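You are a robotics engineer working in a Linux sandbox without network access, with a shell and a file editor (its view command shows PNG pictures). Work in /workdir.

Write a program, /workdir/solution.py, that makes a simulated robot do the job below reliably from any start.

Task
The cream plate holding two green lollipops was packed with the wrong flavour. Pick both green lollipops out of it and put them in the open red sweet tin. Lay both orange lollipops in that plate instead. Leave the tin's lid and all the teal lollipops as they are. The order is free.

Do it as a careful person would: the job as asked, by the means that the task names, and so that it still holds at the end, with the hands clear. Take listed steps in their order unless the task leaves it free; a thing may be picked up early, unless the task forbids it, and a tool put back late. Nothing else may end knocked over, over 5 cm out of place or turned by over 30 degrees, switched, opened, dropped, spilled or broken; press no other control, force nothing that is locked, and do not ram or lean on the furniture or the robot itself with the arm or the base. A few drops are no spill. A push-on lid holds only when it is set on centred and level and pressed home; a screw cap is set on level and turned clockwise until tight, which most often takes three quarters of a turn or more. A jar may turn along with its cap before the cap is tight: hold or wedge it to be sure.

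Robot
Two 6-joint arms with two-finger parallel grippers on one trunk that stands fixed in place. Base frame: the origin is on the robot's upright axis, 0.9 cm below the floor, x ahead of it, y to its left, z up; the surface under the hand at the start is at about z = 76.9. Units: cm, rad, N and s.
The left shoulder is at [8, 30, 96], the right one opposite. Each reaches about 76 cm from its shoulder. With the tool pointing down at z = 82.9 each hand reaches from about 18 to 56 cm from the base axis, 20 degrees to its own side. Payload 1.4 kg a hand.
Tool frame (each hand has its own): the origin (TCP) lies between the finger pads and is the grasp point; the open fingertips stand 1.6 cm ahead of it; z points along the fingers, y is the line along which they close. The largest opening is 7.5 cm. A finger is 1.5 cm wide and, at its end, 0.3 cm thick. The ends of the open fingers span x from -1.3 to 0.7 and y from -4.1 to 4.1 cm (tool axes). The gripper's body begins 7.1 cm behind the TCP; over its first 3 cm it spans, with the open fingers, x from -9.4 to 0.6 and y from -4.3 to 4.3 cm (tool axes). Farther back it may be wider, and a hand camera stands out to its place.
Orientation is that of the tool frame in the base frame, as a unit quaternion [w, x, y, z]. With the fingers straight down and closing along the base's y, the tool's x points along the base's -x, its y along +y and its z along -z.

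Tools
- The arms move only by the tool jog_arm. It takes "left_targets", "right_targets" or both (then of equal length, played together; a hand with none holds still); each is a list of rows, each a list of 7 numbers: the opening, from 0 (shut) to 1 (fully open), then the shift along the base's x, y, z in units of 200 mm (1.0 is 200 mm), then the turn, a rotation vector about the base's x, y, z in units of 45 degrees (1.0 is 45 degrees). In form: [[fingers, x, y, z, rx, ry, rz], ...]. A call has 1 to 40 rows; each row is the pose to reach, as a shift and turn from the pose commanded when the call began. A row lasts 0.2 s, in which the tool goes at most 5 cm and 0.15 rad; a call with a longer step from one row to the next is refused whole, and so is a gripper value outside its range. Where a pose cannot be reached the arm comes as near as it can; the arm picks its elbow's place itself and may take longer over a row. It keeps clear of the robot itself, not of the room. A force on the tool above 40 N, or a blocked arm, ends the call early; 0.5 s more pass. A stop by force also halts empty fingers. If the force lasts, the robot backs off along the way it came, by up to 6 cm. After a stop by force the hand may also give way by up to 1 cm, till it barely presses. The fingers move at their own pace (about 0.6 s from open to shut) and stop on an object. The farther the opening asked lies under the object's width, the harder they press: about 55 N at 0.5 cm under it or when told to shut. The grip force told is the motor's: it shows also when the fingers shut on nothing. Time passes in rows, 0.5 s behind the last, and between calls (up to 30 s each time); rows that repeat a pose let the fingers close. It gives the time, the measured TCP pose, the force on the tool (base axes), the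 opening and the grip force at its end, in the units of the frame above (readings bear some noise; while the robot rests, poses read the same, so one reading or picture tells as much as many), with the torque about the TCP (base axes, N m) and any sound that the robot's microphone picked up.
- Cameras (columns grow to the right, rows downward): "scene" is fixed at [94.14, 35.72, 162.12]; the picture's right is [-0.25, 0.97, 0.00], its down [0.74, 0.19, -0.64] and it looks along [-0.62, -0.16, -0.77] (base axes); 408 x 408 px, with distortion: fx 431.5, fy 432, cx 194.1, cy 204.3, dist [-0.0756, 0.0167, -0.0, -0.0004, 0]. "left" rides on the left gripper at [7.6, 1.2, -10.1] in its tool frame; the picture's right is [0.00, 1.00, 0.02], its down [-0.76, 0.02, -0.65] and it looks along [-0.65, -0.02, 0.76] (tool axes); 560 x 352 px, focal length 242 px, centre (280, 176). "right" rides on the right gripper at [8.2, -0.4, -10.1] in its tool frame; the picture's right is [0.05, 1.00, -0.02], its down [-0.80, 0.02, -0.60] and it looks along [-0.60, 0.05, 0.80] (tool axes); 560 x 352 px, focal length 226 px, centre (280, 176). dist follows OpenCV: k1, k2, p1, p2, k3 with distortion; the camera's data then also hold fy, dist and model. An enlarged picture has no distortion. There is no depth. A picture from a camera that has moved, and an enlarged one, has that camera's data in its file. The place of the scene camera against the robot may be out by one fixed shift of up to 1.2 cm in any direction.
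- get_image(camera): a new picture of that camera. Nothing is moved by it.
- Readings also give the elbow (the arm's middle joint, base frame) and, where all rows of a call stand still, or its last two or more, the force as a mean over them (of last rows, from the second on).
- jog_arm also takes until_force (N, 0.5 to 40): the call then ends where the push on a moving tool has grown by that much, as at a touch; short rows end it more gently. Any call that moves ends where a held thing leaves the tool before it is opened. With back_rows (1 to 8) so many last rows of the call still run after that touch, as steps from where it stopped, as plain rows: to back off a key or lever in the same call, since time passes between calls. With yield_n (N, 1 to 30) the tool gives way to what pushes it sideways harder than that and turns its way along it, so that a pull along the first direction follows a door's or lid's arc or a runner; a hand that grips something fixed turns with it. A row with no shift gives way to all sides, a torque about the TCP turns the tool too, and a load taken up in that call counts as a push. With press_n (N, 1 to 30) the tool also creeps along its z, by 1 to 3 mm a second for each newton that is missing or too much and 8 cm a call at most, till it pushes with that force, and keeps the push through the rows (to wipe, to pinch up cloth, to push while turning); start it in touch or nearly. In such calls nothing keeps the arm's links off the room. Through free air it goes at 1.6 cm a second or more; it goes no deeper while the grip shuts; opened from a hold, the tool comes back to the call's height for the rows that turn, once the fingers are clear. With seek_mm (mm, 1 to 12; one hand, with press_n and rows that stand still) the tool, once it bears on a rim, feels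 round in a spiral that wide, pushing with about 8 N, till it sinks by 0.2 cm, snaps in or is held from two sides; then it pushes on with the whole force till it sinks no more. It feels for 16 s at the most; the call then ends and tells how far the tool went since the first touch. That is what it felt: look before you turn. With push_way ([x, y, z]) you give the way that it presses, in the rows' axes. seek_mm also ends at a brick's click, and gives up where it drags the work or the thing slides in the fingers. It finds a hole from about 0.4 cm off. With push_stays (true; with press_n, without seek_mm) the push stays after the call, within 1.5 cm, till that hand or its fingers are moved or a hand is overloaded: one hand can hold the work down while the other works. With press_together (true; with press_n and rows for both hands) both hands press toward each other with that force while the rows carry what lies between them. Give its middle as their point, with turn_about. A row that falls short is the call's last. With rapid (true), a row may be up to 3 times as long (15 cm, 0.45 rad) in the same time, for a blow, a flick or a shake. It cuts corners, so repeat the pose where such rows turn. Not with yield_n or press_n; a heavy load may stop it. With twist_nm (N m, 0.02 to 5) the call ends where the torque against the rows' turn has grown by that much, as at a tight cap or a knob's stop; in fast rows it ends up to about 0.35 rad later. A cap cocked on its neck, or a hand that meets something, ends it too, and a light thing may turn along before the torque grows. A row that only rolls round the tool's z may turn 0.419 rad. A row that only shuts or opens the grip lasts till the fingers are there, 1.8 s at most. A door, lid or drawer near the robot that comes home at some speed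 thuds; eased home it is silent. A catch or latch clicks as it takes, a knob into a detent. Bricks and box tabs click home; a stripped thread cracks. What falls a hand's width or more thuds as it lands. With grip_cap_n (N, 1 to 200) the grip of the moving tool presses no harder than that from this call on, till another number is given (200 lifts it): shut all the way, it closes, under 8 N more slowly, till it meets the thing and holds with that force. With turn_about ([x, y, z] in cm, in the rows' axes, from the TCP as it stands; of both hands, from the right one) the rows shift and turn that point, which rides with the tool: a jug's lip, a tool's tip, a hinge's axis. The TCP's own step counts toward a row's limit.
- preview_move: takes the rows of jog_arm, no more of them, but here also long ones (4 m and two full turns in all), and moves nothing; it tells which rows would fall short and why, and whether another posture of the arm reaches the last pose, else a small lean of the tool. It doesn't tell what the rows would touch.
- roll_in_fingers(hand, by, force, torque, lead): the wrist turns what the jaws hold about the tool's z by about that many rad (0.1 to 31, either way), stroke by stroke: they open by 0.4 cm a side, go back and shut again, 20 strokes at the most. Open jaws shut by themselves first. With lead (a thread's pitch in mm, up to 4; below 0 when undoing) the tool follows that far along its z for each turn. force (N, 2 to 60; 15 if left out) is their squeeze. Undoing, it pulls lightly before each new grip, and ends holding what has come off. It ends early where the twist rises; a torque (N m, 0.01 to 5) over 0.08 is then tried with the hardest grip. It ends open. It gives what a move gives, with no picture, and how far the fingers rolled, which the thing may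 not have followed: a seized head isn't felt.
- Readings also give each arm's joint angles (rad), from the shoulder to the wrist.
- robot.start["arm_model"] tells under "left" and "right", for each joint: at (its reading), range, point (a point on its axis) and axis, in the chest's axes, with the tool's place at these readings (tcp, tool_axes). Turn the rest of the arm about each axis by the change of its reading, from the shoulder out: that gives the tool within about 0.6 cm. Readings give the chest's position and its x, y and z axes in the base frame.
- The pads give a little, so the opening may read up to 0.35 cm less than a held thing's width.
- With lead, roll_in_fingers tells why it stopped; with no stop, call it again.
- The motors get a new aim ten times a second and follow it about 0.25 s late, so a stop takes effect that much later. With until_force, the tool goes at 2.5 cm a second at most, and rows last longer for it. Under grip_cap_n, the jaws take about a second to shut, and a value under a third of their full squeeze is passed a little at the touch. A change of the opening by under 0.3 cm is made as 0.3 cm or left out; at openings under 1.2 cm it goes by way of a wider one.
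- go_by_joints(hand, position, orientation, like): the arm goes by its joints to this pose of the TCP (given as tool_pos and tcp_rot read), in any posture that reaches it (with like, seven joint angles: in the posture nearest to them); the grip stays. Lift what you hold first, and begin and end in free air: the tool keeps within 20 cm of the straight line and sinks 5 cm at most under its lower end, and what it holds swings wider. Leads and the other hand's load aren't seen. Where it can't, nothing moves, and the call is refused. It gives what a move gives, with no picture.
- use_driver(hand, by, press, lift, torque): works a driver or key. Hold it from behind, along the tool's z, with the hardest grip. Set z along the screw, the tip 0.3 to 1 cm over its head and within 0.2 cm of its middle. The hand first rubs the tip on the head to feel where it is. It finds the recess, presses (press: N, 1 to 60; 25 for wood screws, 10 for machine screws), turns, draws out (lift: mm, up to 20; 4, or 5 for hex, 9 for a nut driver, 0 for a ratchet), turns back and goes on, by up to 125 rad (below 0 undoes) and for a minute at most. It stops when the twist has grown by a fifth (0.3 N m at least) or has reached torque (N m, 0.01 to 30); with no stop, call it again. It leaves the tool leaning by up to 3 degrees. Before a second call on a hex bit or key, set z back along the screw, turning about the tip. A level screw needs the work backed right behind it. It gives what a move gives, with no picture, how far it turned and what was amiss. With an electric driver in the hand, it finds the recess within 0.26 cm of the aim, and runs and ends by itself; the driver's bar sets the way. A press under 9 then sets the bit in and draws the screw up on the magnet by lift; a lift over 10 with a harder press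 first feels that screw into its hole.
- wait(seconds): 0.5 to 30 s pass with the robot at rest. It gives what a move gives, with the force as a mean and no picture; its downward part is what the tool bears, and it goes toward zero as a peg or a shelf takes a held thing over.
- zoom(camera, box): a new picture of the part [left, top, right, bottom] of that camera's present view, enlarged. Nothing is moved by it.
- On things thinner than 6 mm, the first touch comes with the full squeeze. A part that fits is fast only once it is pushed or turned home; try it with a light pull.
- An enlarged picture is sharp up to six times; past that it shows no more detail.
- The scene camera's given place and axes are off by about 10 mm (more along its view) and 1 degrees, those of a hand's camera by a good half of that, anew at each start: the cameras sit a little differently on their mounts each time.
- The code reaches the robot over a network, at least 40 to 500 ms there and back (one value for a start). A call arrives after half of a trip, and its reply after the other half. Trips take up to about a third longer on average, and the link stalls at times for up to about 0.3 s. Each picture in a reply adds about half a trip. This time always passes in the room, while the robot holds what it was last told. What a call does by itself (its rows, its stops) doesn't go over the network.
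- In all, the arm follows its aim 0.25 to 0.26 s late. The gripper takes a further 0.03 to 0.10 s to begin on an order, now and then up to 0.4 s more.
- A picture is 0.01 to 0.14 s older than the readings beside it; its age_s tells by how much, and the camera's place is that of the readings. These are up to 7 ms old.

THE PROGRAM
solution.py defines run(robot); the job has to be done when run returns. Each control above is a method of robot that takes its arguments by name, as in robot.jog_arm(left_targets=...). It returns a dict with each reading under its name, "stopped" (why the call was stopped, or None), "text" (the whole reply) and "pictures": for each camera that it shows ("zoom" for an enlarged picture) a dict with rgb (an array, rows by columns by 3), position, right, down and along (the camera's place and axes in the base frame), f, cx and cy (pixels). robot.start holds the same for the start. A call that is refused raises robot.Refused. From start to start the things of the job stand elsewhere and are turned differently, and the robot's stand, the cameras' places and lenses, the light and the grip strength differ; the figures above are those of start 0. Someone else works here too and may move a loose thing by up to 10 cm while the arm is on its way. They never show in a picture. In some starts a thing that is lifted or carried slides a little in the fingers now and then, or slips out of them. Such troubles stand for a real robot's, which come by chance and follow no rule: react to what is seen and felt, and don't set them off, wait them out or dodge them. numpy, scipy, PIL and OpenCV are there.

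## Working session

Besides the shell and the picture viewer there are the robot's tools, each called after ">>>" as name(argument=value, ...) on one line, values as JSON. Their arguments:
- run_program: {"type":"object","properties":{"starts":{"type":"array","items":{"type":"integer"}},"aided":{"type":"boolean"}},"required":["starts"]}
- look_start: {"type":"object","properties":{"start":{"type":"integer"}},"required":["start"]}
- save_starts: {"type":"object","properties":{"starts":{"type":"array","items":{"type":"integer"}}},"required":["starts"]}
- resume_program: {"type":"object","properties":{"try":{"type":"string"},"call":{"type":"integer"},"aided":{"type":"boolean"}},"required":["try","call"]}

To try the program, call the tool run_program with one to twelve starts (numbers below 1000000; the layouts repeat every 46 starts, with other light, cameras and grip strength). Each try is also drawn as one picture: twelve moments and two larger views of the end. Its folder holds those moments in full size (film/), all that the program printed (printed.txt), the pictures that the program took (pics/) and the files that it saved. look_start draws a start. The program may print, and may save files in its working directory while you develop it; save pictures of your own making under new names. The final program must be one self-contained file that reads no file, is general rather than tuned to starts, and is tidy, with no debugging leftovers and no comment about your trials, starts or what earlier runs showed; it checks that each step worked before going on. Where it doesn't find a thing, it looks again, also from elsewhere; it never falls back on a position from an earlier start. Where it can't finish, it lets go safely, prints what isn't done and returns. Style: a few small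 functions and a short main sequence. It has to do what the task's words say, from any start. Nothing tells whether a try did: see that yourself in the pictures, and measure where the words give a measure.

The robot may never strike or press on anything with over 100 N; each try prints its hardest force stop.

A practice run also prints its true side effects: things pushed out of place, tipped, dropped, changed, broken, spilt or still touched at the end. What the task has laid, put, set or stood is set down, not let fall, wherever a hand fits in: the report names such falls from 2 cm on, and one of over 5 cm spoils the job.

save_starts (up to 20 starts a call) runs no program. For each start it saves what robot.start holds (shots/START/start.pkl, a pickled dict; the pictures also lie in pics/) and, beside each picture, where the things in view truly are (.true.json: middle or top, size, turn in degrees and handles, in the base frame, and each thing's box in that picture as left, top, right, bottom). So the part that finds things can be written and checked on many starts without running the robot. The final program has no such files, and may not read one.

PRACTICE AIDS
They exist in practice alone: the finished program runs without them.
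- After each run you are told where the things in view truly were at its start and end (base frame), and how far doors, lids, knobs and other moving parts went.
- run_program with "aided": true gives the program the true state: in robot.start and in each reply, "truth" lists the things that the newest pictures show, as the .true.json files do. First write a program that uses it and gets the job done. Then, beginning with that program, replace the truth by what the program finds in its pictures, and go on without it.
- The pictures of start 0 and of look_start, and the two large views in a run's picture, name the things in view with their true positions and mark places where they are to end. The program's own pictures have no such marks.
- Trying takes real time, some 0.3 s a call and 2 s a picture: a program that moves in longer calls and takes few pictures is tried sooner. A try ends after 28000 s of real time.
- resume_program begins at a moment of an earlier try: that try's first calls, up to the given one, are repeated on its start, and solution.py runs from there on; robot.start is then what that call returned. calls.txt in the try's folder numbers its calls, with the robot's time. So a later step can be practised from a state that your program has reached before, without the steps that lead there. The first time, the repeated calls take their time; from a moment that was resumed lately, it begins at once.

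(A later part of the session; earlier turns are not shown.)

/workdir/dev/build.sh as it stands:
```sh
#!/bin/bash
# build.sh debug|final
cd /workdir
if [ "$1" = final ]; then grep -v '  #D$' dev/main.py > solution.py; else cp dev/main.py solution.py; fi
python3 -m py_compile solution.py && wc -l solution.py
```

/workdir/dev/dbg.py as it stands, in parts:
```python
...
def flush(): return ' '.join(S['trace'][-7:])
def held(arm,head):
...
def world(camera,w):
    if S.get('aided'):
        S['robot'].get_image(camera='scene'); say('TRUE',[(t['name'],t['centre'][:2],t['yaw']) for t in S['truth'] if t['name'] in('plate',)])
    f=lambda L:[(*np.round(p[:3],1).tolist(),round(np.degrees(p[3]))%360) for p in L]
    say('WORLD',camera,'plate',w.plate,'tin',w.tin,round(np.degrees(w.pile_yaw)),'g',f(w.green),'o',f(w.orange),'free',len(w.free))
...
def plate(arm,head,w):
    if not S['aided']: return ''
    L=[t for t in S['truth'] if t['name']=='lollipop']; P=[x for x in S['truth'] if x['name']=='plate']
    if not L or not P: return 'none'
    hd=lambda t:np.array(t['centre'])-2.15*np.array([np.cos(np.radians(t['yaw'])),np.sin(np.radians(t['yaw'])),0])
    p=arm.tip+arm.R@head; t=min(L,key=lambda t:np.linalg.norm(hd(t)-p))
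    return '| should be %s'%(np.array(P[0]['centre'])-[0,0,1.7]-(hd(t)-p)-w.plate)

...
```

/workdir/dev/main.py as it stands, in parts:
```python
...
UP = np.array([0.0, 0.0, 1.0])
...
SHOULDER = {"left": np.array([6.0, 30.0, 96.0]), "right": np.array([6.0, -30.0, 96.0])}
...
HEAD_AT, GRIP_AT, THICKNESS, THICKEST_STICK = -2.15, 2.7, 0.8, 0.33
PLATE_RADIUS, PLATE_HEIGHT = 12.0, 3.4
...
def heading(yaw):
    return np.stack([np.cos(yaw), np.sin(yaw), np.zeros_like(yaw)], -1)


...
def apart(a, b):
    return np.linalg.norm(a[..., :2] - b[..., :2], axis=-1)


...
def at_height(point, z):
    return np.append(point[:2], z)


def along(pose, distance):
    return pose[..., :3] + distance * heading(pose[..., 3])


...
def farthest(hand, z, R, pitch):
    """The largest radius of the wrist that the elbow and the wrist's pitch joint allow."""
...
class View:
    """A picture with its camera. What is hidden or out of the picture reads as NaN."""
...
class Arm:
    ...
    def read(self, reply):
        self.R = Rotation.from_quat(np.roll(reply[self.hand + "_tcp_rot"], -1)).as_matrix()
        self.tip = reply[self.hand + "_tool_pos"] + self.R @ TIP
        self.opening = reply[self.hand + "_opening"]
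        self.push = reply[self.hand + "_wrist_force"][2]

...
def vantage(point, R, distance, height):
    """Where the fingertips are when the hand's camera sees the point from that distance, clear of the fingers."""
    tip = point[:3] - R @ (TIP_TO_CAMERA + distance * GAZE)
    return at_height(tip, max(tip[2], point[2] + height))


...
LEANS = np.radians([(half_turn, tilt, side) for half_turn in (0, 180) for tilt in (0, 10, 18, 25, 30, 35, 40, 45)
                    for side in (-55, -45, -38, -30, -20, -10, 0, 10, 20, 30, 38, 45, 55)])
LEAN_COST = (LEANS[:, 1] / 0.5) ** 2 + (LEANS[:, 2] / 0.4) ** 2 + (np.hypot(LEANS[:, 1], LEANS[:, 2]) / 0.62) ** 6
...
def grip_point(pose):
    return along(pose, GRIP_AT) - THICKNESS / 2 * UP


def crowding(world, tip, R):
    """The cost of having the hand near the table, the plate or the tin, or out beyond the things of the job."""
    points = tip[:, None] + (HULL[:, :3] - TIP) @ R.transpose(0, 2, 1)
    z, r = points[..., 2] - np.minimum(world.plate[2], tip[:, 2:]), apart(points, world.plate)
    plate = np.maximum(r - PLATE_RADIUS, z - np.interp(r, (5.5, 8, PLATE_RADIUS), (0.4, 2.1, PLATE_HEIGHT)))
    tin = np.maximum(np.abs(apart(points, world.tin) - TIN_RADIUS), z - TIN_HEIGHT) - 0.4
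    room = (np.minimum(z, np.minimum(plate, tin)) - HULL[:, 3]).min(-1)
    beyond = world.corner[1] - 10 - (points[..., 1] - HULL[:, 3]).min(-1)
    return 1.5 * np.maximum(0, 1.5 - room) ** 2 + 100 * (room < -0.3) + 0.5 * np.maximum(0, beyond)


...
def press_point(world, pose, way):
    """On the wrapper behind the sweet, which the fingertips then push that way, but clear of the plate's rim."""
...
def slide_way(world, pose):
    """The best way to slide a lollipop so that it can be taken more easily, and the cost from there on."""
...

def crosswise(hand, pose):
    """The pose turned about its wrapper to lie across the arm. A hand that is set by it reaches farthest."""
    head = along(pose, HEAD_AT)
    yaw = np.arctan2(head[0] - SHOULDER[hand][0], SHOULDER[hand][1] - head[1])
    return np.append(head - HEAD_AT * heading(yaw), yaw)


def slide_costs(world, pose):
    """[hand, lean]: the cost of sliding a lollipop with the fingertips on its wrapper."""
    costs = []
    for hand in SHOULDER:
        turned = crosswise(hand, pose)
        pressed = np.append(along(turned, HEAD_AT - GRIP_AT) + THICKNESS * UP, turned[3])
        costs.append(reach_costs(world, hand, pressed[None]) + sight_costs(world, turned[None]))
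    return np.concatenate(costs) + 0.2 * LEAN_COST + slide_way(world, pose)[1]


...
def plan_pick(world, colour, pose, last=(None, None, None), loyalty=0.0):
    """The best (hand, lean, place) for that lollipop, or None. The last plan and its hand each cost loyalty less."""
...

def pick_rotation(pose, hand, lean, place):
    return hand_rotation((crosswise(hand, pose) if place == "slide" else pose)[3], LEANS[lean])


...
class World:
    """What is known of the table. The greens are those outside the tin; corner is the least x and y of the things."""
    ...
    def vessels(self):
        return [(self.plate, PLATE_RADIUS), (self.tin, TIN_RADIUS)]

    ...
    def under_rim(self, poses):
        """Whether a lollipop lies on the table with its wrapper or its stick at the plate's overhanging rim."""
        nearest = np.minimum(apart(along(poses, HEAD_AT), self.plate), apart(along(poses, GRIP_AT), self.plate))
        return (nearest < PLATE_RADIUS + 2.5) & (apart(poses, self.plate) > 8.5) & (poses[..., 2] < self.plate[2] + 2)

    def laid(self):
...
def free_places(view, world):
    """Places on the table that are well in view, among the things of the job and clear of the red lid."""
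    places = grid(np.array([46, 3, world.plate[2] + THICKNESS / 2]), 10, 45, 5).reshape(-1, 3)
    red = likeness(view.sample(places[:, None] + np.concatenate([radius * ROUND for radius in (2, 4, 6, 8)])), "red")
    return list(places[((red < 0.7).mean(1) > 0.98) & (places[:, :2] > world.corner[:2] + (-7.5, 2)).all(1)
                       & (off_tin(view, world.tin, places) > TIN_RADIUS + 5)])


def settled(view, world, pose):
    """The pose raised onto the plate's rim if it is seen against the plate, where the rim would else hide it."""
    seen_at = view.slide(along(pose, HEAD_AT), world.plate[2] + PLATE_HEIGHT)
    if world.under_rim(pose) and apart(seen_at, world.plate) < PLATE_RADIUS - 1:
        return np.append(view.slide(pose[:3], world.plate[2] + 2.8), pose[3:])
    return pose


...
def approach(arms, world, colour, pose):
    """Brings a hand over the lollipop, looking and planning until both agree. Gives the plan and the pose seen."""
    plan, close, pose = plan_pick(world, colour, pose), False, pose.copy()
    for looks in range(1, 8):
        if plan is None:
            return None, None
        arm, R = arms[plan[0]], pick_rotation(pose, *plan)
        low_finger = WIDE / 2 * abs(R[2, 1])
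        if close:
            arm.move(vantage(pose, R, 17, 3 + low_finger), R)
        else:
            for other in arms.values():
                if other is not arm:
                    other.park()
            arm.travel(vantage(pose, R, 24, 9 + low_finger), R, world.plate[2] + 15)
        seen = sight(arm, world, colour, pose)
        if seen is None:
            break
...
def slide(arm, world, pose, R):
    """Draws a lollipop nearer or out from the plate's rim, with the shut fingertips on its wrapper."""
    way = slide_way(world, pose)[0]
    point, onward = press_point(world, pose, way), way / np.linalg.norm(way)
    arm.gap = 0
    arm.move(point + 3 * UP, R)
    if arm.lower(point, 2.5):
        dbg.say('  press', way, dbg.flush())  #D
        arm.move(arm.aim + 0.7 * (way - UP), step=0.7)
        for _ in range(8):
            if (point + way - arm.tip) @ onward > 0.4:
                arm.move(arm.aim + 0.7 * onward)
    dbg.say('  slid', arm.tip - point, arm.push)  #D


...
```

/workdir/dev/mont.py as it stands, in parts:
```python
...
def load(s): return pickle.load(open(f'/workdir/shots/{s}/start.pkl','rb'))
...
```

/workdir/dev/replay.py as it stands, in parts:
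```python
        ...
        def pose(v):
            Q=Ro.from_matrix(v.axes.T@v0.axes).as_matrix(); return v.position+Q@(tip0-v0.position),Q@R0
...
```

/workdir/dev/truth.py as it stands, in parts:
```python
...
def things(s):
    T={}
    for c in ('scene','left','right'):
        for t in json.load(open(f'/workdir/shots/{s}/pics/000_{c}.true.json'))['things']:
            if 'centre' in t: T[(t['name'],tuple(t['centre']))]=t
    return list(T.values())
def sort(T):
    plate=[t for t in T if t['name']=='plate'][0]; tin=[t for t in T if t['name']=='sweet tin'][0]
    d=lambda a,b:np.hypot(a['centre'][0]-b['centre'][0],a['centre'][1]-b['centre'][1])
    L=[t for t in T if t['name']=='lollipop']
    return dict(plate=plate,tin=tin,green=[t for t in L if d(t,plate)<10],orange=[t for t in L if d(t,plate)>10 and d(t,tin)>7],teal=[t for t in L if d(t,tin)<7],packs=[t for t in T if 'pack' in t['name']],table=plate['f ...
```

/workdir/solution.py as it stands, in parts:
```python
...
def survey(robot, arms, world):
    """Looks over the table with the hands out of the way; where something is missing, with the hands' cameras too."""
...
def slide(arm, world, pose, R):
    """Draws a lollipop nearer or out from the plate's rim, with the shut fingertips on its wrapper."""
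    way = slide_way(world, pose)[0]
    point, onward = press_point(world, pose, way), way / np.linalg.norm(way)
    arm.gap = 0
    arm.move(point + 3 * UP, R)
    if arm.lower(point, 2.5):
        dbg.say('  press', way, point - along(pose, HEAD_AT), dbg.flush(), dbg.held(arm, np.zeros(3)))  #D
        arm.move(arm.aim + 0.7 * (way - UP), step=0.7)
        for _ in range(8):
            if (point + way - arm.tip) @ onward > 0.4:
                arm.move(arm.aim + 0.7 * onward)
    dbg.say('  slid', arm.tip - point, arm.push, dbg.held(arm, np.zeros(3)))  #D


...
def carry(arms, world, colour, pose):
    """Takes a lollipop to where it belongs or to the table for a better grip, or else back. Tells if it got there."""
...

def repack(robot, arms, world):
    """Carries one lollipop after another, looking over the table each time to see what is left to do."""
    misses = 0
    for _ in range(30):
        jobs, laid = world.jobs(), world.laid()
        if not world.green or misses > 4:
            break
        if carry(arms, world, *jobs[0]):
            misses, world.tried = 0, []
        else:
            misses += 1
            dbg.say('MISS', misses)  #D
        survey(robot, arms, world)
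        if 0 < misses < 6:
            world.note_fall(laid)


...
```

```bash
cd /workdir && for n in 051 052; do grep -vE "aim|pale|over|down|camera e" runs/${n}_start306/log.txt | cut -c1-200; echo; done
```

```text
  337 TRUE [('plate', [61.8, 0.8], -109.0)]
  337 WORLD scene plate [61.12 -2.56 76.17] tin [59.85 20.84 75.8 ] 185 g [(44.2, -10.6, 77.0, 93)] o [(68.5, -27.1, 76.9, 343), (51.2, -23.0, 77.0, 59)] free 31
  337 plan green [ 44.21 -10.61  76.99   1.62] ('left', 136, 'tin') [180.  18.   0.] cost 0.8
  347   seen far [ 0.84  2.94 -0.31] [-4.  1. -0.]
  349   seen close [ 3.55  3.27 -0.26] [ 2.  1. -1.]
  349   PLATE None q 0.87 None
  349 plan green [48.6  -4.4  76.42  1.59] ('left', 43, 'slide') [  0.  25. -20.] cost 5.6
  361   seen far [0.8  2.   0.17] [ 1. -2. -0.]
  364   seen close [ 0.11  0.34 -0.3 ] [ 0. -2.  0.]
  376   press [-4.6   3.86  0.  ] [ 0.98 -1.39  0.4 ] 1.4/0.4/3.5 0.7/0.3/2.1 0.5/0.3/2.0 0.1/0.3/3.8 0.1/0.4/5.0 0.0/0.5/4.7 -0.0/0.7/6.4 | true-head [-0.82  2.12 -0.25] yaw 96.0 tilt 2
  387   slid [-4.12  4.02 -0.2 ] 1.3 | true-head [0.57 1.94 0.21] yaw 83.0 tilt 8
  387 MISS 1
  398 TRUE [('plate', [62.6, 0.1], -119.0)]
  398 WORLD scene plate [63.21  0.56 75.82] tin [61.19 24.64 75.51] 185 g [(47.8, 3.7, 76.6, 77)] o [(69.8, -23.3, 76.6, 343), (52.5, -19.2, 76.7, 58)] free 28
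  398 plan green [47.84  3.69 76.6   1.34] ('left', 136, 'tin') [180.  18.   0.] cost 0.6
  408   seen far [-0.59 -0.65 -0.12] [-2.  0. -0.]
  410   seen close [ 0.1  -0.28 -0.06] [-0. -0. -0.]
  420   touch q 0.89 [ 0.15  0.31 -0.12] 3.3/0.1/1.7 2.4/0.0/1.4 1.3/0.0/2.5 0.9/0.0/1.1 0.4/0.1/2.1 0.0/0.1/3.3 -0.0/0.1/5.0
  423   shut [-0.13 -0.21  0.13] F 3.4 opening 0.15 3.3/0.1/1.7 2.4/0.0/1.4 1.3/0.0/2.5 0.9/0.0/1.1 0.4/0.1/2.1 0.0/0.1/3.3 -0.0/0.1/5.0
  425   lifted 0.15 | true-head [-0.1   0.11 -0.25] yaw 78.0 tilt 2
  431   scene tin [-0.06  0.08 -0.08] q 1.36
  453 TRUE [('plate', [62.6, 0.1], -119.0)]
  453 WORLD scene plate [62.58 -0.16 75.9 ] tin [60.58 23.88 75.57] 185 g [] o [(69.2, -24.0, 76.7, 343), (51.9, -20.0, 76.8, 59)] free 28

  813 TRUE [('plate', [60.7, 0.4], -121.0)]
  813 WORLD scene plate [59.99 -2.91 76.13] tin [59.87 20.83 75.82] 185 g [] o [(60.4, -0.5, 77.0, 138), (58.9, -5.6, 76.9, 322)] free 9
  821 TRUE [('plate', [60.7, 0.4], -121.0)]
  821 WORLD left plate [59.99 -2.91 76.13] tin [59.87 20.83 75.82] 185 g [(48.6, -4.1, 77.2, 84)] o [(60.4, -0.5, 77.0, 138), (58.9, -5.6, 76.9, 322)] free 9
  831 plan green [48.6  -4.07 77.18  1.47] ('left', 29, 'slide') [  0.  18. -30.] cost 14.0
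  840   seen far [ 1.14  1.58 -0.54] [-0. -1.  0.]
  842   seen close [ 0.06  0.31 -0.3 ] [ 1. -2. -0.]
  853   press [-3.   5.2  0. ] [-0.46 -2.18  0.4 ] 1.7/0.1/1.1 1.3/0.0/2.2 0.6/0.0/1.9 0.1/0.1/2.6 -0.1/0.1/2.6 -0.2/0.4/4.4 -0.3/0.6/5.8 | true-head [0.4  2.86 0.01] yaw 89.0 tilt 4 on plate [-10.84 
  862   slid [-2.35  5.28 -0.32] 0.9 | true-head [ 0.91  2.7  -0.12] yaw 80.0 tilt 0
  862 MISS 1
  873 TRUE [('plate', [60.9, 0.5], -119.0)]
  873 WORLD scene plate [61.39 -0.84 75.29] tin [61.06 22.73 74.96] 185 g [] o [(61.7, 1.5, 76.1, 140), (60.4, -3.6, 76.1, 324)] free 9
  881 TRUE [('plate', [60.9, 0.5], -119.0)]
  881 WORLD left plate [61.39 -0.84 75.29] tin [61.06 22.73 74.96] 185 g [(48.0, 3.7, 76.8, 76)] o [(61.7, 1.5, 76.1, 140), (60.4, -3.6, 76.1, 324)] free 9
  890 plan green [47.97  3.69 76.78  1.33] ('right', 111, 'slide') [180.   0.  10.] cost 5.0
  898   seen far [0.83 2.   0.48] [-0. -3. -3.]
  900   seen close [ 0.59 -0.26 -0.25] [-0. -3. -3.]
  910   press [-1.04  5.91  0.  ] [ 0.29 -1.77  0.4 ] 1.8/0.4/1.5 1.4/0.2/1.0 0.9/0.1/2.7 0.3/0.1/3.5 0.1/0.3/4.4 -0.1/0.4/4.0 -0.2/0.4/6.1 | true-head [-1.96 -0.15 -0.67] yaw 81.0 tilt 12
  917   slid [ 0.73  6.49 -0.62] 5.7 | true-head [-2.75 -5.82 -0.58] yaw 85.0 tilt 1
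  917 MISS 2
  927 TRUE [('plate', [60.9, -2.9], -152.0)]
  927 WORLD scene plate [62.76 -2.62 75.59] tin [62.48 24.47 75.2 ] 185 g [(49.4, 4.7, 76.4, 84)] o [(60.1, -4.3, 76.4, 289), (63.2, -0.2, 76.4, 112)] free 8
  927 plan green [49.41  4.69 76.4   1.47] ('left', 136, 'tin') [180.  18.   0.] cost 1.0
  937   seen far [-1.93 -0.04  0.36] [-2. -1. -0.]
  939   seen close [ 0.02 -0.68 -0.37] [ 0.  0. -0.]
  947   touch q 0.83 [-0.15  0.1  -0.3 ] 4.1/0.2/1.6 3.3/0.1/1.6 2.3/0.2/1.4 1.2/0.1/2.1 0.8/0.1/1.1 0.2/0.0/1.4 0.0/0.0/4.9
  952   shut [ 0.13 -0.11  0.31] F 3.8 opening 0.15 4.1/0.2/1.6 3.3/0.1/1.6 2.3/0.2/1.4 1.2/0.1/2.1 0.8/0.1/1.1 0.2/0.0/1.4 0.0/0.0/4.9
  953   lifted 0.15 | true-head [ 0.06  0.46 -0.31] yaw 87.0 tilt 2
  959   scene tin [-0.08  0.07 -0.08] q 1.37
  979 TRUE [('plate', [60.9, -2.9], -152.0)]
  979 WORLD scene plate [60.82 -3.25 75.98] tin [60.56 23.83 75.6 ] 185 g [] o [(58.2, -4.9, 76.8, 289), (61.3, -0.9, 76.8, 112)] free 8
```

```bash
cd /workdir && python3 - <<'E'
s=open('dev/main.py').read()
def rep(a,b,n=1):
    global s
    assert s.count(a)==n,(a,s.count(a))
    s=s.replace(a,b)
rep('''    z, r = points[..., 2] - np.minimum(world.plate[2], tip[:, 2:]), apart(points, world.plate)
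''','''    in_vessel = np.any([apart(tip, middle) < radius for middle, radius in world.vessels()], 0)
    table = np.where(in_vessel, np.minimum(world.plate[2], tip[:, 2]), tip[:, 2])
    z, r = points[..., 2] - table[:, None], apart(points, world.plate)
''')
rep('''    costs = []
    for hand in SHOULDER:
        turned = crosswise(hand, pose)
        pressed = np.append(along(turned, HEAD_AT - GRIP_AT) + THICKNESS * UP, turned[3])
''','''    way, onward = slide_way(world, pose)
    point = press_point(world, pose, way) if world.under_rim(pose) else along(pose, HEAD_AT) + THICKNESS / 2 * UP
    costs = []
    for hand in SHOULDER:
        turned = crosswise(hand, pose)
        pressed = turned + np.append(point - grip_point(turned), 0)
''')
rep("0.2 * LEAN_COST + slide_way(world, pose)[1]","0.2 * LEAN_COST + onward")
rep('''        nearest = np.minimum(apart(along(poses, HEAD_AT), self.plate), apart(along(poses, GRIP_AT), self.plate))
        return (nearest < PLATE_RADIUS + 2.5) & (apart(poses, self.plate) > 8.5) & (poses[..., 2] < self.plate[2] + 2)
''','''        head, middle, stick = (apart(along(poses, at), self.plate) - PLATE_RADIUS for at in (HEAD_AT, 0, GRIP_AT))
        return ((head < 2.5) | (stick < 3.3)) & (middle > -3.5) & (poses[..., 2] < self.plate[2] + 2.2)
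''')
rep("world.plate[2] + 2.8), pose[3:])","world.plate[2] + 3), pose[3:])")
rep("vantage(pose, R, 17, 3 + low_finger)","vantage(pose, R, 17, (5 if world.under_rim(pose) else 3) + low_finger)")
open('dev/main.py','w').write(s)
E
python3 dev/t12.py > /tmp/new6.txt; diff /tmp/new5.txt /tmp/new6.txt && echo same
cat > dev/t22.py <<'E'
# plans for oranges put at random round the plate's rim; true clearance of the finger from the rim
import sys,numpy as np
sys.path.insert(0,'/workdir/dev'); import truth, main as M, dbg
dbg.say=lambda *a:None; rng=np.random.default_rng(1); out=[]
F=np.array([(x*s,y*(0.35+3.2*s),-8.7*s) for x in (-8,-4,0.7) for y in (-1,1) for s in np.linspace(0,0.8,30)])+[[-.5,0,0]]*np.repeat([1,1,0,0,-1,-1],30)[:,None]
for s in list(range(46))*3:
    S=truth.sort(truth.things(s)); st=truth.load(s); w=M.World()
    P=lambda t:np.array([*t['centre'],np.radians(t['yaw']),0,0])
    w.plate=M.at_height(np.array(S['plate']['centre']),S['table']); w.tin=M.at_height(np.array(S['tin']['centre']),S['table']); w.pile_yaw=np.pi; w.plate_place=w.plate.copy()
    w.orange=[P(t) for t in S['orange']]
    w.corner=np.minimum(np.min([t[:2] for t in [w.plate,w.tin]+w.orange],0),(99,-30))
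    w.free=M.free_places(M.View(st['pictures']['scene']),w)
    p=min(w.orange,key=lambda p:M.apart(p,w.plate)); p0=p.copy()
    for _ in range(200):
        p[:3]=p0[:3]+rng.uniform(4,10)*M.heading(np.array(rng.uniform(0,6.28)))
        if w.under_rim(p) and M.apart(M.along(p,M.HEAD_AT),w.plate)>9.7: break
    else: continue
    pl=M.plan_pick(w,'orange',p); rh=M.apart(M.along(p,M.HEAD_AT),w.plate); rg=M.apart(M.grip_point(p),w.plate)
    line='%2d x %.0f head %.1f grip %.1f '%(s,p[0],rh,rg)
    if pl is None: line+='NONE'
    elif pl[2]!='slide': line+='DIRECT %s'%np.degrees(M.LEANS[pl[1]]).round()
    else:
        way,c=M.slide_way(w,p); R=M.pick_rotation(p,*pl); pt=M.at_height(M.press_point(w,p,way),w.plate[2]+0.4)
        pts=np.concatenate([pt+k*way+F@R.T for k in (0,.25,.5,1)]); low=pts[pts[:,2]<w.plate[2]+3.4]
        q=p.copy(); q[:3]+=way
        line+='slide %s %s way cost %.1f clear %.1f %s'%(pl[0][0],np.degrees(M.LEANS[pl[1]]).round(),c,M.apart(low,w.plate).min()-12,'AGAIN' if w.under_rim(q) else '')
    print(line)
E
python3 dev/t22.py > /tmp/t22.txt; wc -l < /tmp/t22.txt; grep -c AGAIN /tmp/t22.txt; grep -E "NONE|DIRECT|clear (-|0)" /tmp/t22.txt
```

```text
10c10
<  9 free 39 | r 0/10/10 T(36,-12) 5.6 | r 0/18/0 T(36,-12) 5.3 | r 180/0/0 plate 0.0 | r 0/0/0 plate 0.0
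---
>  9 free 39 | r 0/10/10 T(36,-12) 5.6 | r 0/10/10 T(36,-12) 5.5 | r 180/0/0 plate 0.0 | r 0/0/0 plate 0.0
27c27
< 26 free 41 | l 180/0/-20 tin 1.6 | l 180/10/-10 tin 0.8 | r 0/0/0 plate 0.1 | SLIDE r [  0.   0. -38.]
---
> 26 free 41 | l 180/0/-20 tin 1.6 | l 180/10/-10 tin 0.8 | r 0/0/0 plate 0.1 | SLIDE r [180.   0.  38.]
104
13
 2 x 39 head 14.5 grip 11.5 slide r [ 0. 35.  0.] way cost 5.3 clear 0.9 
 6 x 51 head 12.7 grip 17.4 slide r [ 0. 35.  0.] way cost 6.8 clear 0.9 
 8 x 51 head 12.0 grip 16.8 slide r [  0.  25. -10.] way cost 7.4 clear -0.6 
11 x 56 head 14.1 grip 17.3 slide r [  0.  35. -10.] way cost 5.0 clear 0.8 
13 x 55 head 13.1 grip 18.0 slide r [  0.  40. -10.] way cost 5.1 clear 0.8 
18 x 52 head 14.1 grip 17.5 slide r [ 0. 35.  0.] way cost 5.0 clear 0.9 
24 x 44 head 11.9 grip 16.0 slide r [  0.  30. -20.] way cost 6.3 clear -0.2 
32 x 58 head 14.4 grip 19.1 slide r [  0.  30. -20.] way cost 5.0 clear 0.9 
33 x 61 head 13.4 grip 18.1 slide r [  0.  35. -20.] way cost 5.4 clear 0.6 
37 x 62 head 12.7 grip 16.6 slide r [  0.  35. -20.] way cost 7.4 clear 0.9 
40 x 61 head 11.1 grip 14.3 slide r [  0.  40. -30.] way cost 17.8 clear -0.3 AGAIN
 6 x 49 head 13.7 grip 18.5 slide r [ 0. 35.  0.] way cost 5.0 clear 0.9 
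 8 x 51 head 10.9 grip 15.7 slide r [  0.  40. -20.] way cost 15.0 clear -0.7 AGAIN
18 x 55 head 14.5 grip 18.4 slide r [  0.  35. -10.] way cost 5.0 clear 0.8 
20 x 64 head 12.8 grip 14.3 slide r [  0.  30. -20.] way cost 9.7 clear 0.7 AGAIN
23 x 52 head 11.8 grip 11.9 slide r [ 0. 35.  0.] way cost 15.0 clear -0.2 AGAIN
29 x 48 head 12.2 grip 15.3 slide r [  0.  18. -20.] way cost 5.5 clear -0.6 
32 x 63 head 13.3 grip 17.3 slide r [  0.  40. -30.] way cost 6.0 clear 0.5 
33 x 57 head 13.7 grip 18.5 slide r [  0.  35. -10.] way cost 5.1 clear 0.9 
37 x 67 head 14.3 grip 17.1 slide r [  0.  35. -38.] way cost 5.6 clear 0.2 
40 x 56 head 12.2 grip 13.6 slide r [  0.  25. -20.] way cost 7.4 clear -0.1 AGAIN
 8 x 54 head 13.8 grip 18.4 slide r [  0.  35. -10.] way cost 5.0 clear 0.9 
13 x 54 head 10.7 grip 15.5 slide r [ 0. 40.  0.] way cost 13.2 clear -1.2 
18 x 54 head 13.3 grip 17.2 slide r [  0.  35. -10.] way cost 5.0 clear 0.9 
20 x 59 head 11.3 grip 10.9 slide r [  0.  30. -20.] way cost 16.8 clear -0.4 
23 x 55 head 12.1 grip 10.7 slide r [  0.  35. -10.] way cost 10.9 clear -0.6 
24 x 47 head 12.2 grip 15.6 slide r [  0.  25. -10.] way cost 7.7 clear -0.2 
32 x 65 head 14.2 grip 17.9 slide r [  0.  35. -30.] way cost 5.2 clear -0.2 
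33 x 60 head 13.1 grip 17.9 slide r [  0.  35. -20.] way cost 5.1 clear 0.9 
37 x 69 head 12.2 grip 13.9 DIRECT [180.  35. -10.]
45 x 58 head 11.0 grip 15.9 slide r [  0.  45. -20.] way cost 13.1 clear -0.5 
```

```bash
cd /workdir && grep -h "nearer" runs/0[34]*_start*/log.txt | sed 's/.*nearer.) //; s/cost.*//' | sort | uniq -c | sort -rn | head; python3 - <<'E'
s=open('dev/main.py').read()
def rep(a,b,n=1):
    global s
    assert s.count(a)==n,(a,s.count(a))
    s=s.replace(a,b)
a=s.index('def crosswise'); b=s.index('def slide_costs')
s=s[:a]+'''def crosswise(world, hand, pose):
    """The pose turned about its wrapper to lie along the plate's rim, or across the arm, which then reaches farthest."""
    head, pivot = along(pose, HEAD_AT), world.plate if world.under_rim(pose) else SHOULDER[hand]
    yaw = np.arctan2(head[0] - pivot[0], pivot[1] - head[1])
    return np.append(head - HEAD_AT * heading(yaw), yaw)


'''+s[b:]
rep("crosswise(hand, pose)","crosswise(world, hand, pose)",2)
rep("def pick_rotation(pose,","def pick_rotation(world, pose,")
rep("pick_rotation(pose, *plan)","pick_rotation(world, pose, *plan)",2)
open('dev/main.py','w').write(s)
E
sed -i 's/M.pick_rotation(p,/M.pick_rotation(w,p,/' dev/t22.py; python3 dev/t22.py > /tmp/t22.txt; wc -l < /tmp/t22.txt; grep -c AGAIN /tmp/t22.txt; grep -E "NONE|DIRECT|clear (-|0)" /tmp/t22.txt
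```

```text
      9 [  0.   0. -30.] 
      5 [180.   0.  30.] 
      3 [180.  18.  45.] 
      3 [180.  10.  20.] 
      3 [  0.  10. -45.] 
      3 [  0.  10. -20.] 
      3 [  0.   0. -38.] 
      2 [180.   0.  55.] 
      2 [180.   0.  38.] 
      2 [  0.  10. -55.] 
104
13
 8 x 51 head 12.0 grip 16.8 slide r [ 0.  0. 38.] way cost 7.4 clear 0.5 
24 x 44 head 11.9 grip 16.0 slide r [ 0.  0. 38.] way cost 6.3 clear 0.3 
40 x 61 head 11.1 grip 14.3 slide r [ 0. 30. 45.] way cost 17.8 clear -0.3 AGAIN
 8 x 51 head 10.9 grip 15.7 slide r [ 0.  0. 55.] way cost 15.0 clear -0.5 AGAIN
23 x 52 head 11.8 grip 11.9 slide r [ 0. 25. 30.] way cost 15.0 clear 0.5 AGAIN
29 x 48 head 12.2 grip 15.3 slide r [ 0.  0. 38.] way cost 5.5 clear 0.5 
37 x 67 head 14.3 grip 17.1 slide r [ 0. 45. 10.] way cost 5.6 clear 0.5 
40 x 56 head 12.2 grip 13.6 slide r [ 0. 10. 38.] way cost 7.4 clear 0.6 AGAIN
13 x 54 head 10.7 grip 15.5 slide r [ 0. 10. 38.] way cost 13.2 clear -0.9 
20 x 59 head 11.3 grip 10.9 slide r [ 0.  0. 45.] way cost 16.8 clear -0.0 
23 x 55 head 12.1 grip 10.7 slide r [ 0. 35. 20.] way cost 10.9 clear 0.3 
24 x 47 head 12.2 grip 15.6 slide r [ 0.  0. 38.] way cost 7.7 clear 0.8 
32 x 65 head 14.2 grip 17.9 slide r [ 0. 40. 20.] way cost 5.2 clear 0.9 
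37 x 69 head 12.2 grip 13.9 DIRECT [180.  35. -10.]
45 x 58 head 11.0 grip 15.9 slide r [ 0. 10. 45.] way cost 13.1 clear -0.5 
```

```bash
cd /workdir && cat > dev/rimtest2.sh <<'E'
cd /workdir; dev/build.sh debug; python3 - <<'F'
s=open('solution.py').read()
s=s.replace("        repack(robot, arms, world)\n","        set_up(robot, arms, world)\n        repack(robot, arms, world)\n")
s=s.replace("dbg.say('  press', way, dbg.flush())","dbg.say('  press', way, point - along(pose, HEAD_AT), dbg.flush(), dbg.held(arm, np.zeros(3)))")
s=s.replace("dbg.say('  slid', arm.tip - point, arm.push)","dbg.say('  slid', arm.tip - point, arm.push, dbg.held(arm, np.zeros(3)))")
s+='''

def set_up(robot, arms, world):
    G = globals(); keep = G['slide_way'], World.under_rim
    def way(world, pose):
        inward = at_height(world.plate - along(pose, HEAD_AT), 0); inward /= np.linalg.norm(inward); d = 0.5
        while apart(along(pose, HEAD_AT) + d * inward, world.plate) > 12.3 and apart(along(pose, 5.4) + d * inward, world.plate) > 7.5 and d < 11: d += 0.1
        return d * inward, 0
    G['slide_way'], World.under_rim = way, lambda self, p: np.ones(p.shape[:-1], bool)
    carry(arms, world, "orange", min(world.orange, key=lambda p: apart(p, world.plate)))
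    G['slide_way'], World.under_rim = keep
    world.tried = []; dbg.say('SET UP')
    survey(robot, arms, world)
'''
open('solution.py','w').write(s)
F
E
bash dev/rimtest2.sh; cat dev/sum.sh
```

```text
1039 solution.py
#!/bin/bash
# sum.sh RUNPREFIX
for d in /workdir/runs/$1_start*; do echo "== $(basename $d) $(grep -c shut $d/log.txt) picks; cam $(grep 'camera error' $d/log.txt | sed 's/.*error//' | tr '\n' ' ') tinq $(grep ' aim ' $d/log.txt | awk '{print $NF}' | sort -n | head -1) pale $(grep ' pale ' $d/log.txt | awk '{print $NF}' | sort -n | head -1) $(grep -E ' down .*in tin' $d/log.txt | sed 's/.*in tin//' | tr '\n' ' ')"; grep -E "MISS|STOPPED|SOUND|lifted 0.0 |WORLD (left|right)" $d/log.txt | cut -c1-170; done
python3 - $1 <<'P'
import sys,glob,numpy as np
for d in sorted(glob.glob(f'/workdir/runs/{sys.argv[1]}_start*')):
    T=[eval(l.split('TRUE')[1]) for l in open(d+'/log.txt') if 'TRUE' in l]; T=[t[0] for t in T if t]
    print(d.split('start')[1],'plate steps',' '.join('%.1f/%+.0f'%(np.hypot(*np.subtract(a[1],b[1])),(b[2]-a[2]+180)%360-180) for a,b in zip(T,T[1:])))
P
```

>>> run_program(starts=[243,244,247,250,251,253], aided=true)

```text
start 243: the program ran to its end; ended at 348 s after 297 calls; force stops 0; side effects: none; picture: runs/053_start243/film.png
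truly, at the start (base frame, cm): lollipop middle [48.1, -12.2, 77.4], turned 103.0 degrees; tin top [44.1, 7.5, 76.8], turned -85.0 degrees; lollipop middle [53.2, -11.0, 77.4], turned 104.0 degrees; lollipop middle [43.4, -43.2, 76.8], turned 0.0 degrees; plate middle [51.0, -13.1, 78.1], turned 13.0 degrees; lollipop middle [54.1, -33.7, 76.8], turned -68.0 degrees; lollipop middle [44.1, 8.8, 80.4], turned 145.0 degrees; sweet tin middle [44.1, 7.5, 80.4], turned -85.0 degrees; lollipop middle [44.4, 6.1, 79.6], turned -130.0 degrees; lollipop middle [43.8, 8.2, 78.8], turned 165.0 degrees; lollipop middle [44.0, 6.6, 78.0], turned -150.0 degrees; lid middle [62.5, 23.8, 78.6], turned -41.0 degrees
truly, at the end (base frame, cm): lollipop middle [43.8, 7.6, 82.0], turned 178.0 degrees; lollipop middle [43.4, 7.8, 81.2], turned 179.0 degrees; lollipop middle [48.4, -13.8, 77.5], turned 131.0 degrees; plate middle [51.6, -12.0, 78.1], turned 5.0 degrees; lollipop middle [54.5, -12.1, 77.3], turned -88.0 degrees; lollipop gift pack middle [42.5, -67.9, 90.4], turned 44.0 degrees; lollipop gift pack middle [42.3, -67.7, 86.4], turned -131.0 degrees; lollipop gift pack middle [41.9, -67.4, 82.4], turned 39.0 degrees; lollipop middle [44.2, 9.1, 80.4], turned 145.0 degrees; sweet tin middle [44.1, 7.5, 80.4], turned -85.0 degrees; lollipop middle [44.5, 6.2, 79.6], turned -130.0 degrees; lollipop middle [44.0, 6.7, 78.0], turned -150.0 degrees; lollipop gift pack middle [41.9, -67.4, 78.4], turned -131.0 degrees
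Done.
t 345.0

start 244: the program ran to its end; ended at 306 s after 290 calls; force stops 0; side effects: none; picture: runs/053_start244/film.png
truly, at the start (base frame, cm): lollipop middle [50.2, -13.1, 77.5], turned -173.0 degrees; tin top [50.9, 11.3, 76.9], turned -93.0 degrees; lollipop middle [49.5, -7.9, 77.5], turned -172.0 degrees; lollipop middle [42.9, -27.8, 76.9], turned 74.0 degrees; plate middle [51.4, -10.3, 78.2], turned 98.0 degrees; lollipop middle [56.9, -30.8, 76.9], turned -147.0 degrees; sweet tin middle [50.9, 11.3, 80.5], turned -93.0 degrees; lollipop middle [51.1, 12.6, 80.5], turned 137.0 degrees; lollipop middle [51.1, 9.8, 79.7], turned -138.0 degrees; lollipop middle [50.7, 12.0, 78.9], turned 157.0 degrees; lollipop middle [50.7, 10.4, 78.1], turned -158.0 degrees
truly, at the end (base frame, cm): lollipop middle [50.6, 11.0, 82.1], turned -160.0 degrees; tin top [50.9, 11.3, 76.9], turned -93.0 degrees; lollipop middle [50.5, 11.0, 81.2], turned -177.0 degrees; lollipop middle [53.3, -11.9, 77.4], turned -101.0 degrees; plate middle [51.3, -10.8, 78.2], turned 100.0 degrees; lollipop middle [47.7, -11.4, 77.6], turned 106.0 degrees; lollipop gift pack middle [38.6, -71.8, 90.5], turned -17.0 degrees; lollipop gift pack middle [38.7, -71.5, 86.5], turned 168.0 degrees; lollipop gift pack middle [38.8, -71.0, 82.5], turned -22.0 degrees; sweet tin middle [50.9, 11.3, 80.5], turned -93.0 degrees; lollipop middle [51.4, 12.6, 80.5], turned 137.0 degrees; lollipop middle [51.3, 9.8, 79.7], turned -139.0 degrees; lollipop middle [50.8, 12.0, 78.9], turned 157.0 degrees; lollipop middle [50.7, 10.4, 78.1], turned -159.0 degrees; lollipop gift pack middle [38.8, -71.0, 78.5], turned 168.0 degrees; lollipop middle [50.6, 11.3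, 77.3], turned 177.0 degrees
Done.
t 303.6

start 247: the program ran to its end; ended at 419 s after 291 calls; force stops 0; side effects: none; picture: runs/053_start247/film.png
truly, at the start (base frame, cm): lollipop middle [53.7, 0.6, 77.0], turned -179.0 degrees; tin top [56.7, 25.6, 76.3], turned -92.0 degrees; lollipop middle [53.6, 5.8, 77.0], turned -178.0 degrees; lollipop middle [48.1, -15.8, 76.3], turned 60.0 degrees; plate middle [55.2, 3.2, 77.6], turned 91.0 degrees; lollipop middle [58.1, -31.4, 76.3], turned -139.0 degrees; sweet tin middle [56.7, 25.6, 79.9], turned -92.0 degrees; lollipop middle [56.9, 26.9, 79.9], turned 138.0 degrees; lollipop middle [56.9, 24.2, 79.1], turned -137.0 degrees; lollipop middle [56.5, 26.3, 78.3], turned 158.0 degrees; lollipop middle [56.6, 24.8, 77.5], turned -157.0 degrees
truly, at the end (base frame, cm): lollipop middle [56.4, 26.0, 80.7], turned -176.0 degrees; tin top [56.7, 25.6, 76.3], turned -92.0 degrees; lollipop middle [56.2, 25.8, 81.5], turned -176.0 degrees; lollipop middle [51.6, 1.1, 77.0], turned -77.0 degrees; plate middle [55.0, 2.7, 77.6], turned 95.0 degrees; lollipop middle [57.1, 0.7, 77.0], turned -121.0 degrees; lollipop gift pack middle [40.8, -65.4, 89.9], turned -6.0 degrees; lollipop gift pack middle [40.8, -65.1, 85.9], turned 179.0 degrees; lollipop gift pack middle [40.8, -64.7, 81.9], turned -11.0 degrees; sweet tin middle [56.7, 25.6, 79.9], turned -92.0 degrees; lollipop gift pack middle [40.8, -64.7, 77.9], turned 179.0 degrees; lollipop middle [56.9, 27.0, 79.9], turned 138.0 degrees; lollipop middle [57.0, 24.2, 79.1], turned -137.0 degrees; lollipop middle [56.5, 26.4, 78.3], turned 158.0 degrees; lollipop middle [56.6, 24.8, 77.5], turned -157.0 degrees; lollipop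 middle [56.4, 25.6, 76.7], turned 178.0 degrees
Done.
t 415.0

start 250: the program ran to its end; ended at 321 s after 266 calls; force stops 0; side effects: none; picture: runs/053_start250/film.png
truly, at the start (base frame, cm): lollipop middle [58.4, -4.2, 77.1], turned 169.0 degrees; lollipop middle [59.4, 0.9, 77.1], turned 170.0 degrees; lollipop middle [43.9, -24.1, 76.4], turned -123.0 degrees; plate middle [60.4, -1.9, 77.7], turned 80.0 degrees; lollipop middle [60.5, -19.4, 76.4], turned -3.0 degrees; sweet tin middle [49.8, 23.2, 80.0], turned -89.0 degrees; lollipop middle [50.0, 24.5, 80.0], turned 141.0 degrees; lollipop middle [50.1, 21.8, 79.2], turned -134.0 degrees
truly, at the end (base frame, cm): lollipop middle [49.3, 23.0, 81.6], turned 180.0 degrees; lollipop middle [48.4, 23.0, 80.8], turned -178.0 degrees; lollipop middle [57.3, -3.0, 77.1], turned -68.0 degrees; plate middle [59.8, -0.9, 77.7], turned 84.0 degrees; lollipop middle [61.5, 0.4, 77.0], turned -54.0 degrees; lollipop gift pack middle [44.8, -59.6, 90.0], turned -1.0 degrees; lollipop gift pack middle [44.8, -59.3, 86.0], turned -176.0 degrees; lollipop gift pack middle [44.8, -58.8, 82.0], turned -6.0 degrees; sweet tin middle [49.8, 23.2, 80.0], turned -89.0 degrees; lollipop middle [49.9, 24.6, 80.0], turned 140.0 degrees; lollipop gift pack middle [44.8, -58.8, 78.0], turned -176.0 degrees
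Done.
t 317.2

start 251: the program ran to its end; ended at 432 s after 317 calls; force stops 0; side effects: none; picture: runs/053_start251/film.png
truly, at the start (base frame, cm): lollipop middle [43.9, 18.4, 76.6], turned 165.0 degrees; tin top [41.9, 45.6, 76.0], turned -84.0 degrees; lollipop middle [46.3, 23.4, 76.5], turned 160.0 degrees; lollipop middle [41.8, 1.4, 76.0], turned 49.0 degrees; plate middle [46.0, 20.5, 77.3], turned 76.0 degrees; lollipop middle [60.0, 1.9, 76.0], turned 43.0 degrees; lollipop gift pack middle [44.0, -54.5, 89.6], turned -23.0 degrees; lollipop gift pack middle [44.1, -54.2, 85.6], turned 162.0 degrees; lollipop gift pack middle [44.2, -53.8, 81.6], turned -28.0 degrees; lollipop gift pack middle [44.2, -53.8, 77.6], turned 162.0 degrees; lollipop middle [41.9, 46.9, 79.6], turned 146.0 degrees; sweet tin middle [41.9, 45.6, 79.6], turned -84.0 degrees; lollipop middle [42.3, 44.1, 78.8], turned -129.0 degrees; lollipop middle [41.6, 46.2, 78.0], turned 166.0 degrees; lollipop middle [41.8, 44.7, 77.2], turned -149.0 degrees; lollipop middle [41.5, 45.5, 76.4], turned -174.0 degrees
truly, at the end (base frame, cm): lollipop middle [41.1, 45.9, 80.3], turned -177.0 degrees; lollipop middle [41.4, 45.8, 81.1], turned -178.0 degrees; lollipop middle [46.9, 23.3, 76.5], turned 152.0 degrees; plate middle [46.0, 20.6, 77.3], turned 76.0 degrees; lollipop middle [45.8, 18.0, 76.6], turned 7.0 degrees; lollipop gift pack middle [44.0, -54.5, 89.6], turned -23.0 degrees; sweet tin middle [41.9, 45.6, 79.6], turned -84.0 degrees; lollipop middle [41.9, 46.9, 79.5], turned 146.0 degrees; lollipop gift pack middle [44.1, -54.2, 85.6], turned 162.0 degrees; lollipop middle [42.3, 44.1, 78.7], turned -129.0 degrees; lollipop middle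 [41.6, 46.2, 77.9], turned 166.0 degrees; lollipop middle [41.8, 44.7, 77.1], turned -149.0 degrees; lollipop middle [41.5, 45.5, 76.3], turned -174.0 degrees; lollipop gift pack middle [44.2, -53.8, 81.6], turned -28.0 degrees; lollipop gift pack middle [44.2, -53.8, 77.6], turned 162.0 degrees
Done.
t 428.2

start 253: the program ran to its end; ended at 649 s after 420 calls; force stops 0; side effects: none; picture: runs/053_start253/film.png
truly, at the start (base frame, cm): lollipop middle [50.8, -17.1, 76.2], turned -3.0 degrees; tin top [50.5, 4.3, 75.5], turned -96.0 degrees; lollipop middle [50.6, -22.3, 76.2], turned -2.0 degrees; lollipop middle [42.8, -49.3, 75.5], turned -75.0 degrees; plate middle [49.2, -19.7, 76.8], turned -93.0 degrees; lollipop middle [53.4, -36.2, 75.5], turned -165.0 degrees; sweet tin middle [50.5, 4.3, 79.1], turned -96.0 degrees; lollipop middle [50.8, 5.6, 79.1], turned 134.0 degrees; lollipop middle [50.6, 2.8, 78.3], turned -141.0 degrees; lollipop middle [50.4, 5.0, 77.5], turned 154.0 degrees; lollipop middle [50.3, 3.5, 76.7], turned -161.0 degrees; lollipop middle [50.2, 4.3, 75.9], turned 174.0 degrees
truly, at the end (base frame, cm): lollipop middle [50.8, 6.1, 80.3], turned 175.0 degrees; tin top [50.5, 4.3, 75.5], turned -96.0 degrees; lollipop middle [51.2, 5.8, 79.4], turned 156.0 degrees; lollipop middle [48.8, -19.7, 76.0], turned -2.0 degrees; plate middle [48.7, -19.4, 76.8], turned -100.0 degrees; lollipop middle [51.2, -29.5, 75.5], turned 137.0 degrees; lollipop gift pack middle [32.9, -75.5, 89.1], turned -3.0 degrees; lollipop gift pack middle [32.9, -75.2, 85.1], turned -178.0 degrees; lollipop gift pack middle [32.9, -74.8, 81.1], turned -8.0 degrees
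Not done: not both orange lollipops are seen in the plate.
t 648.9
```

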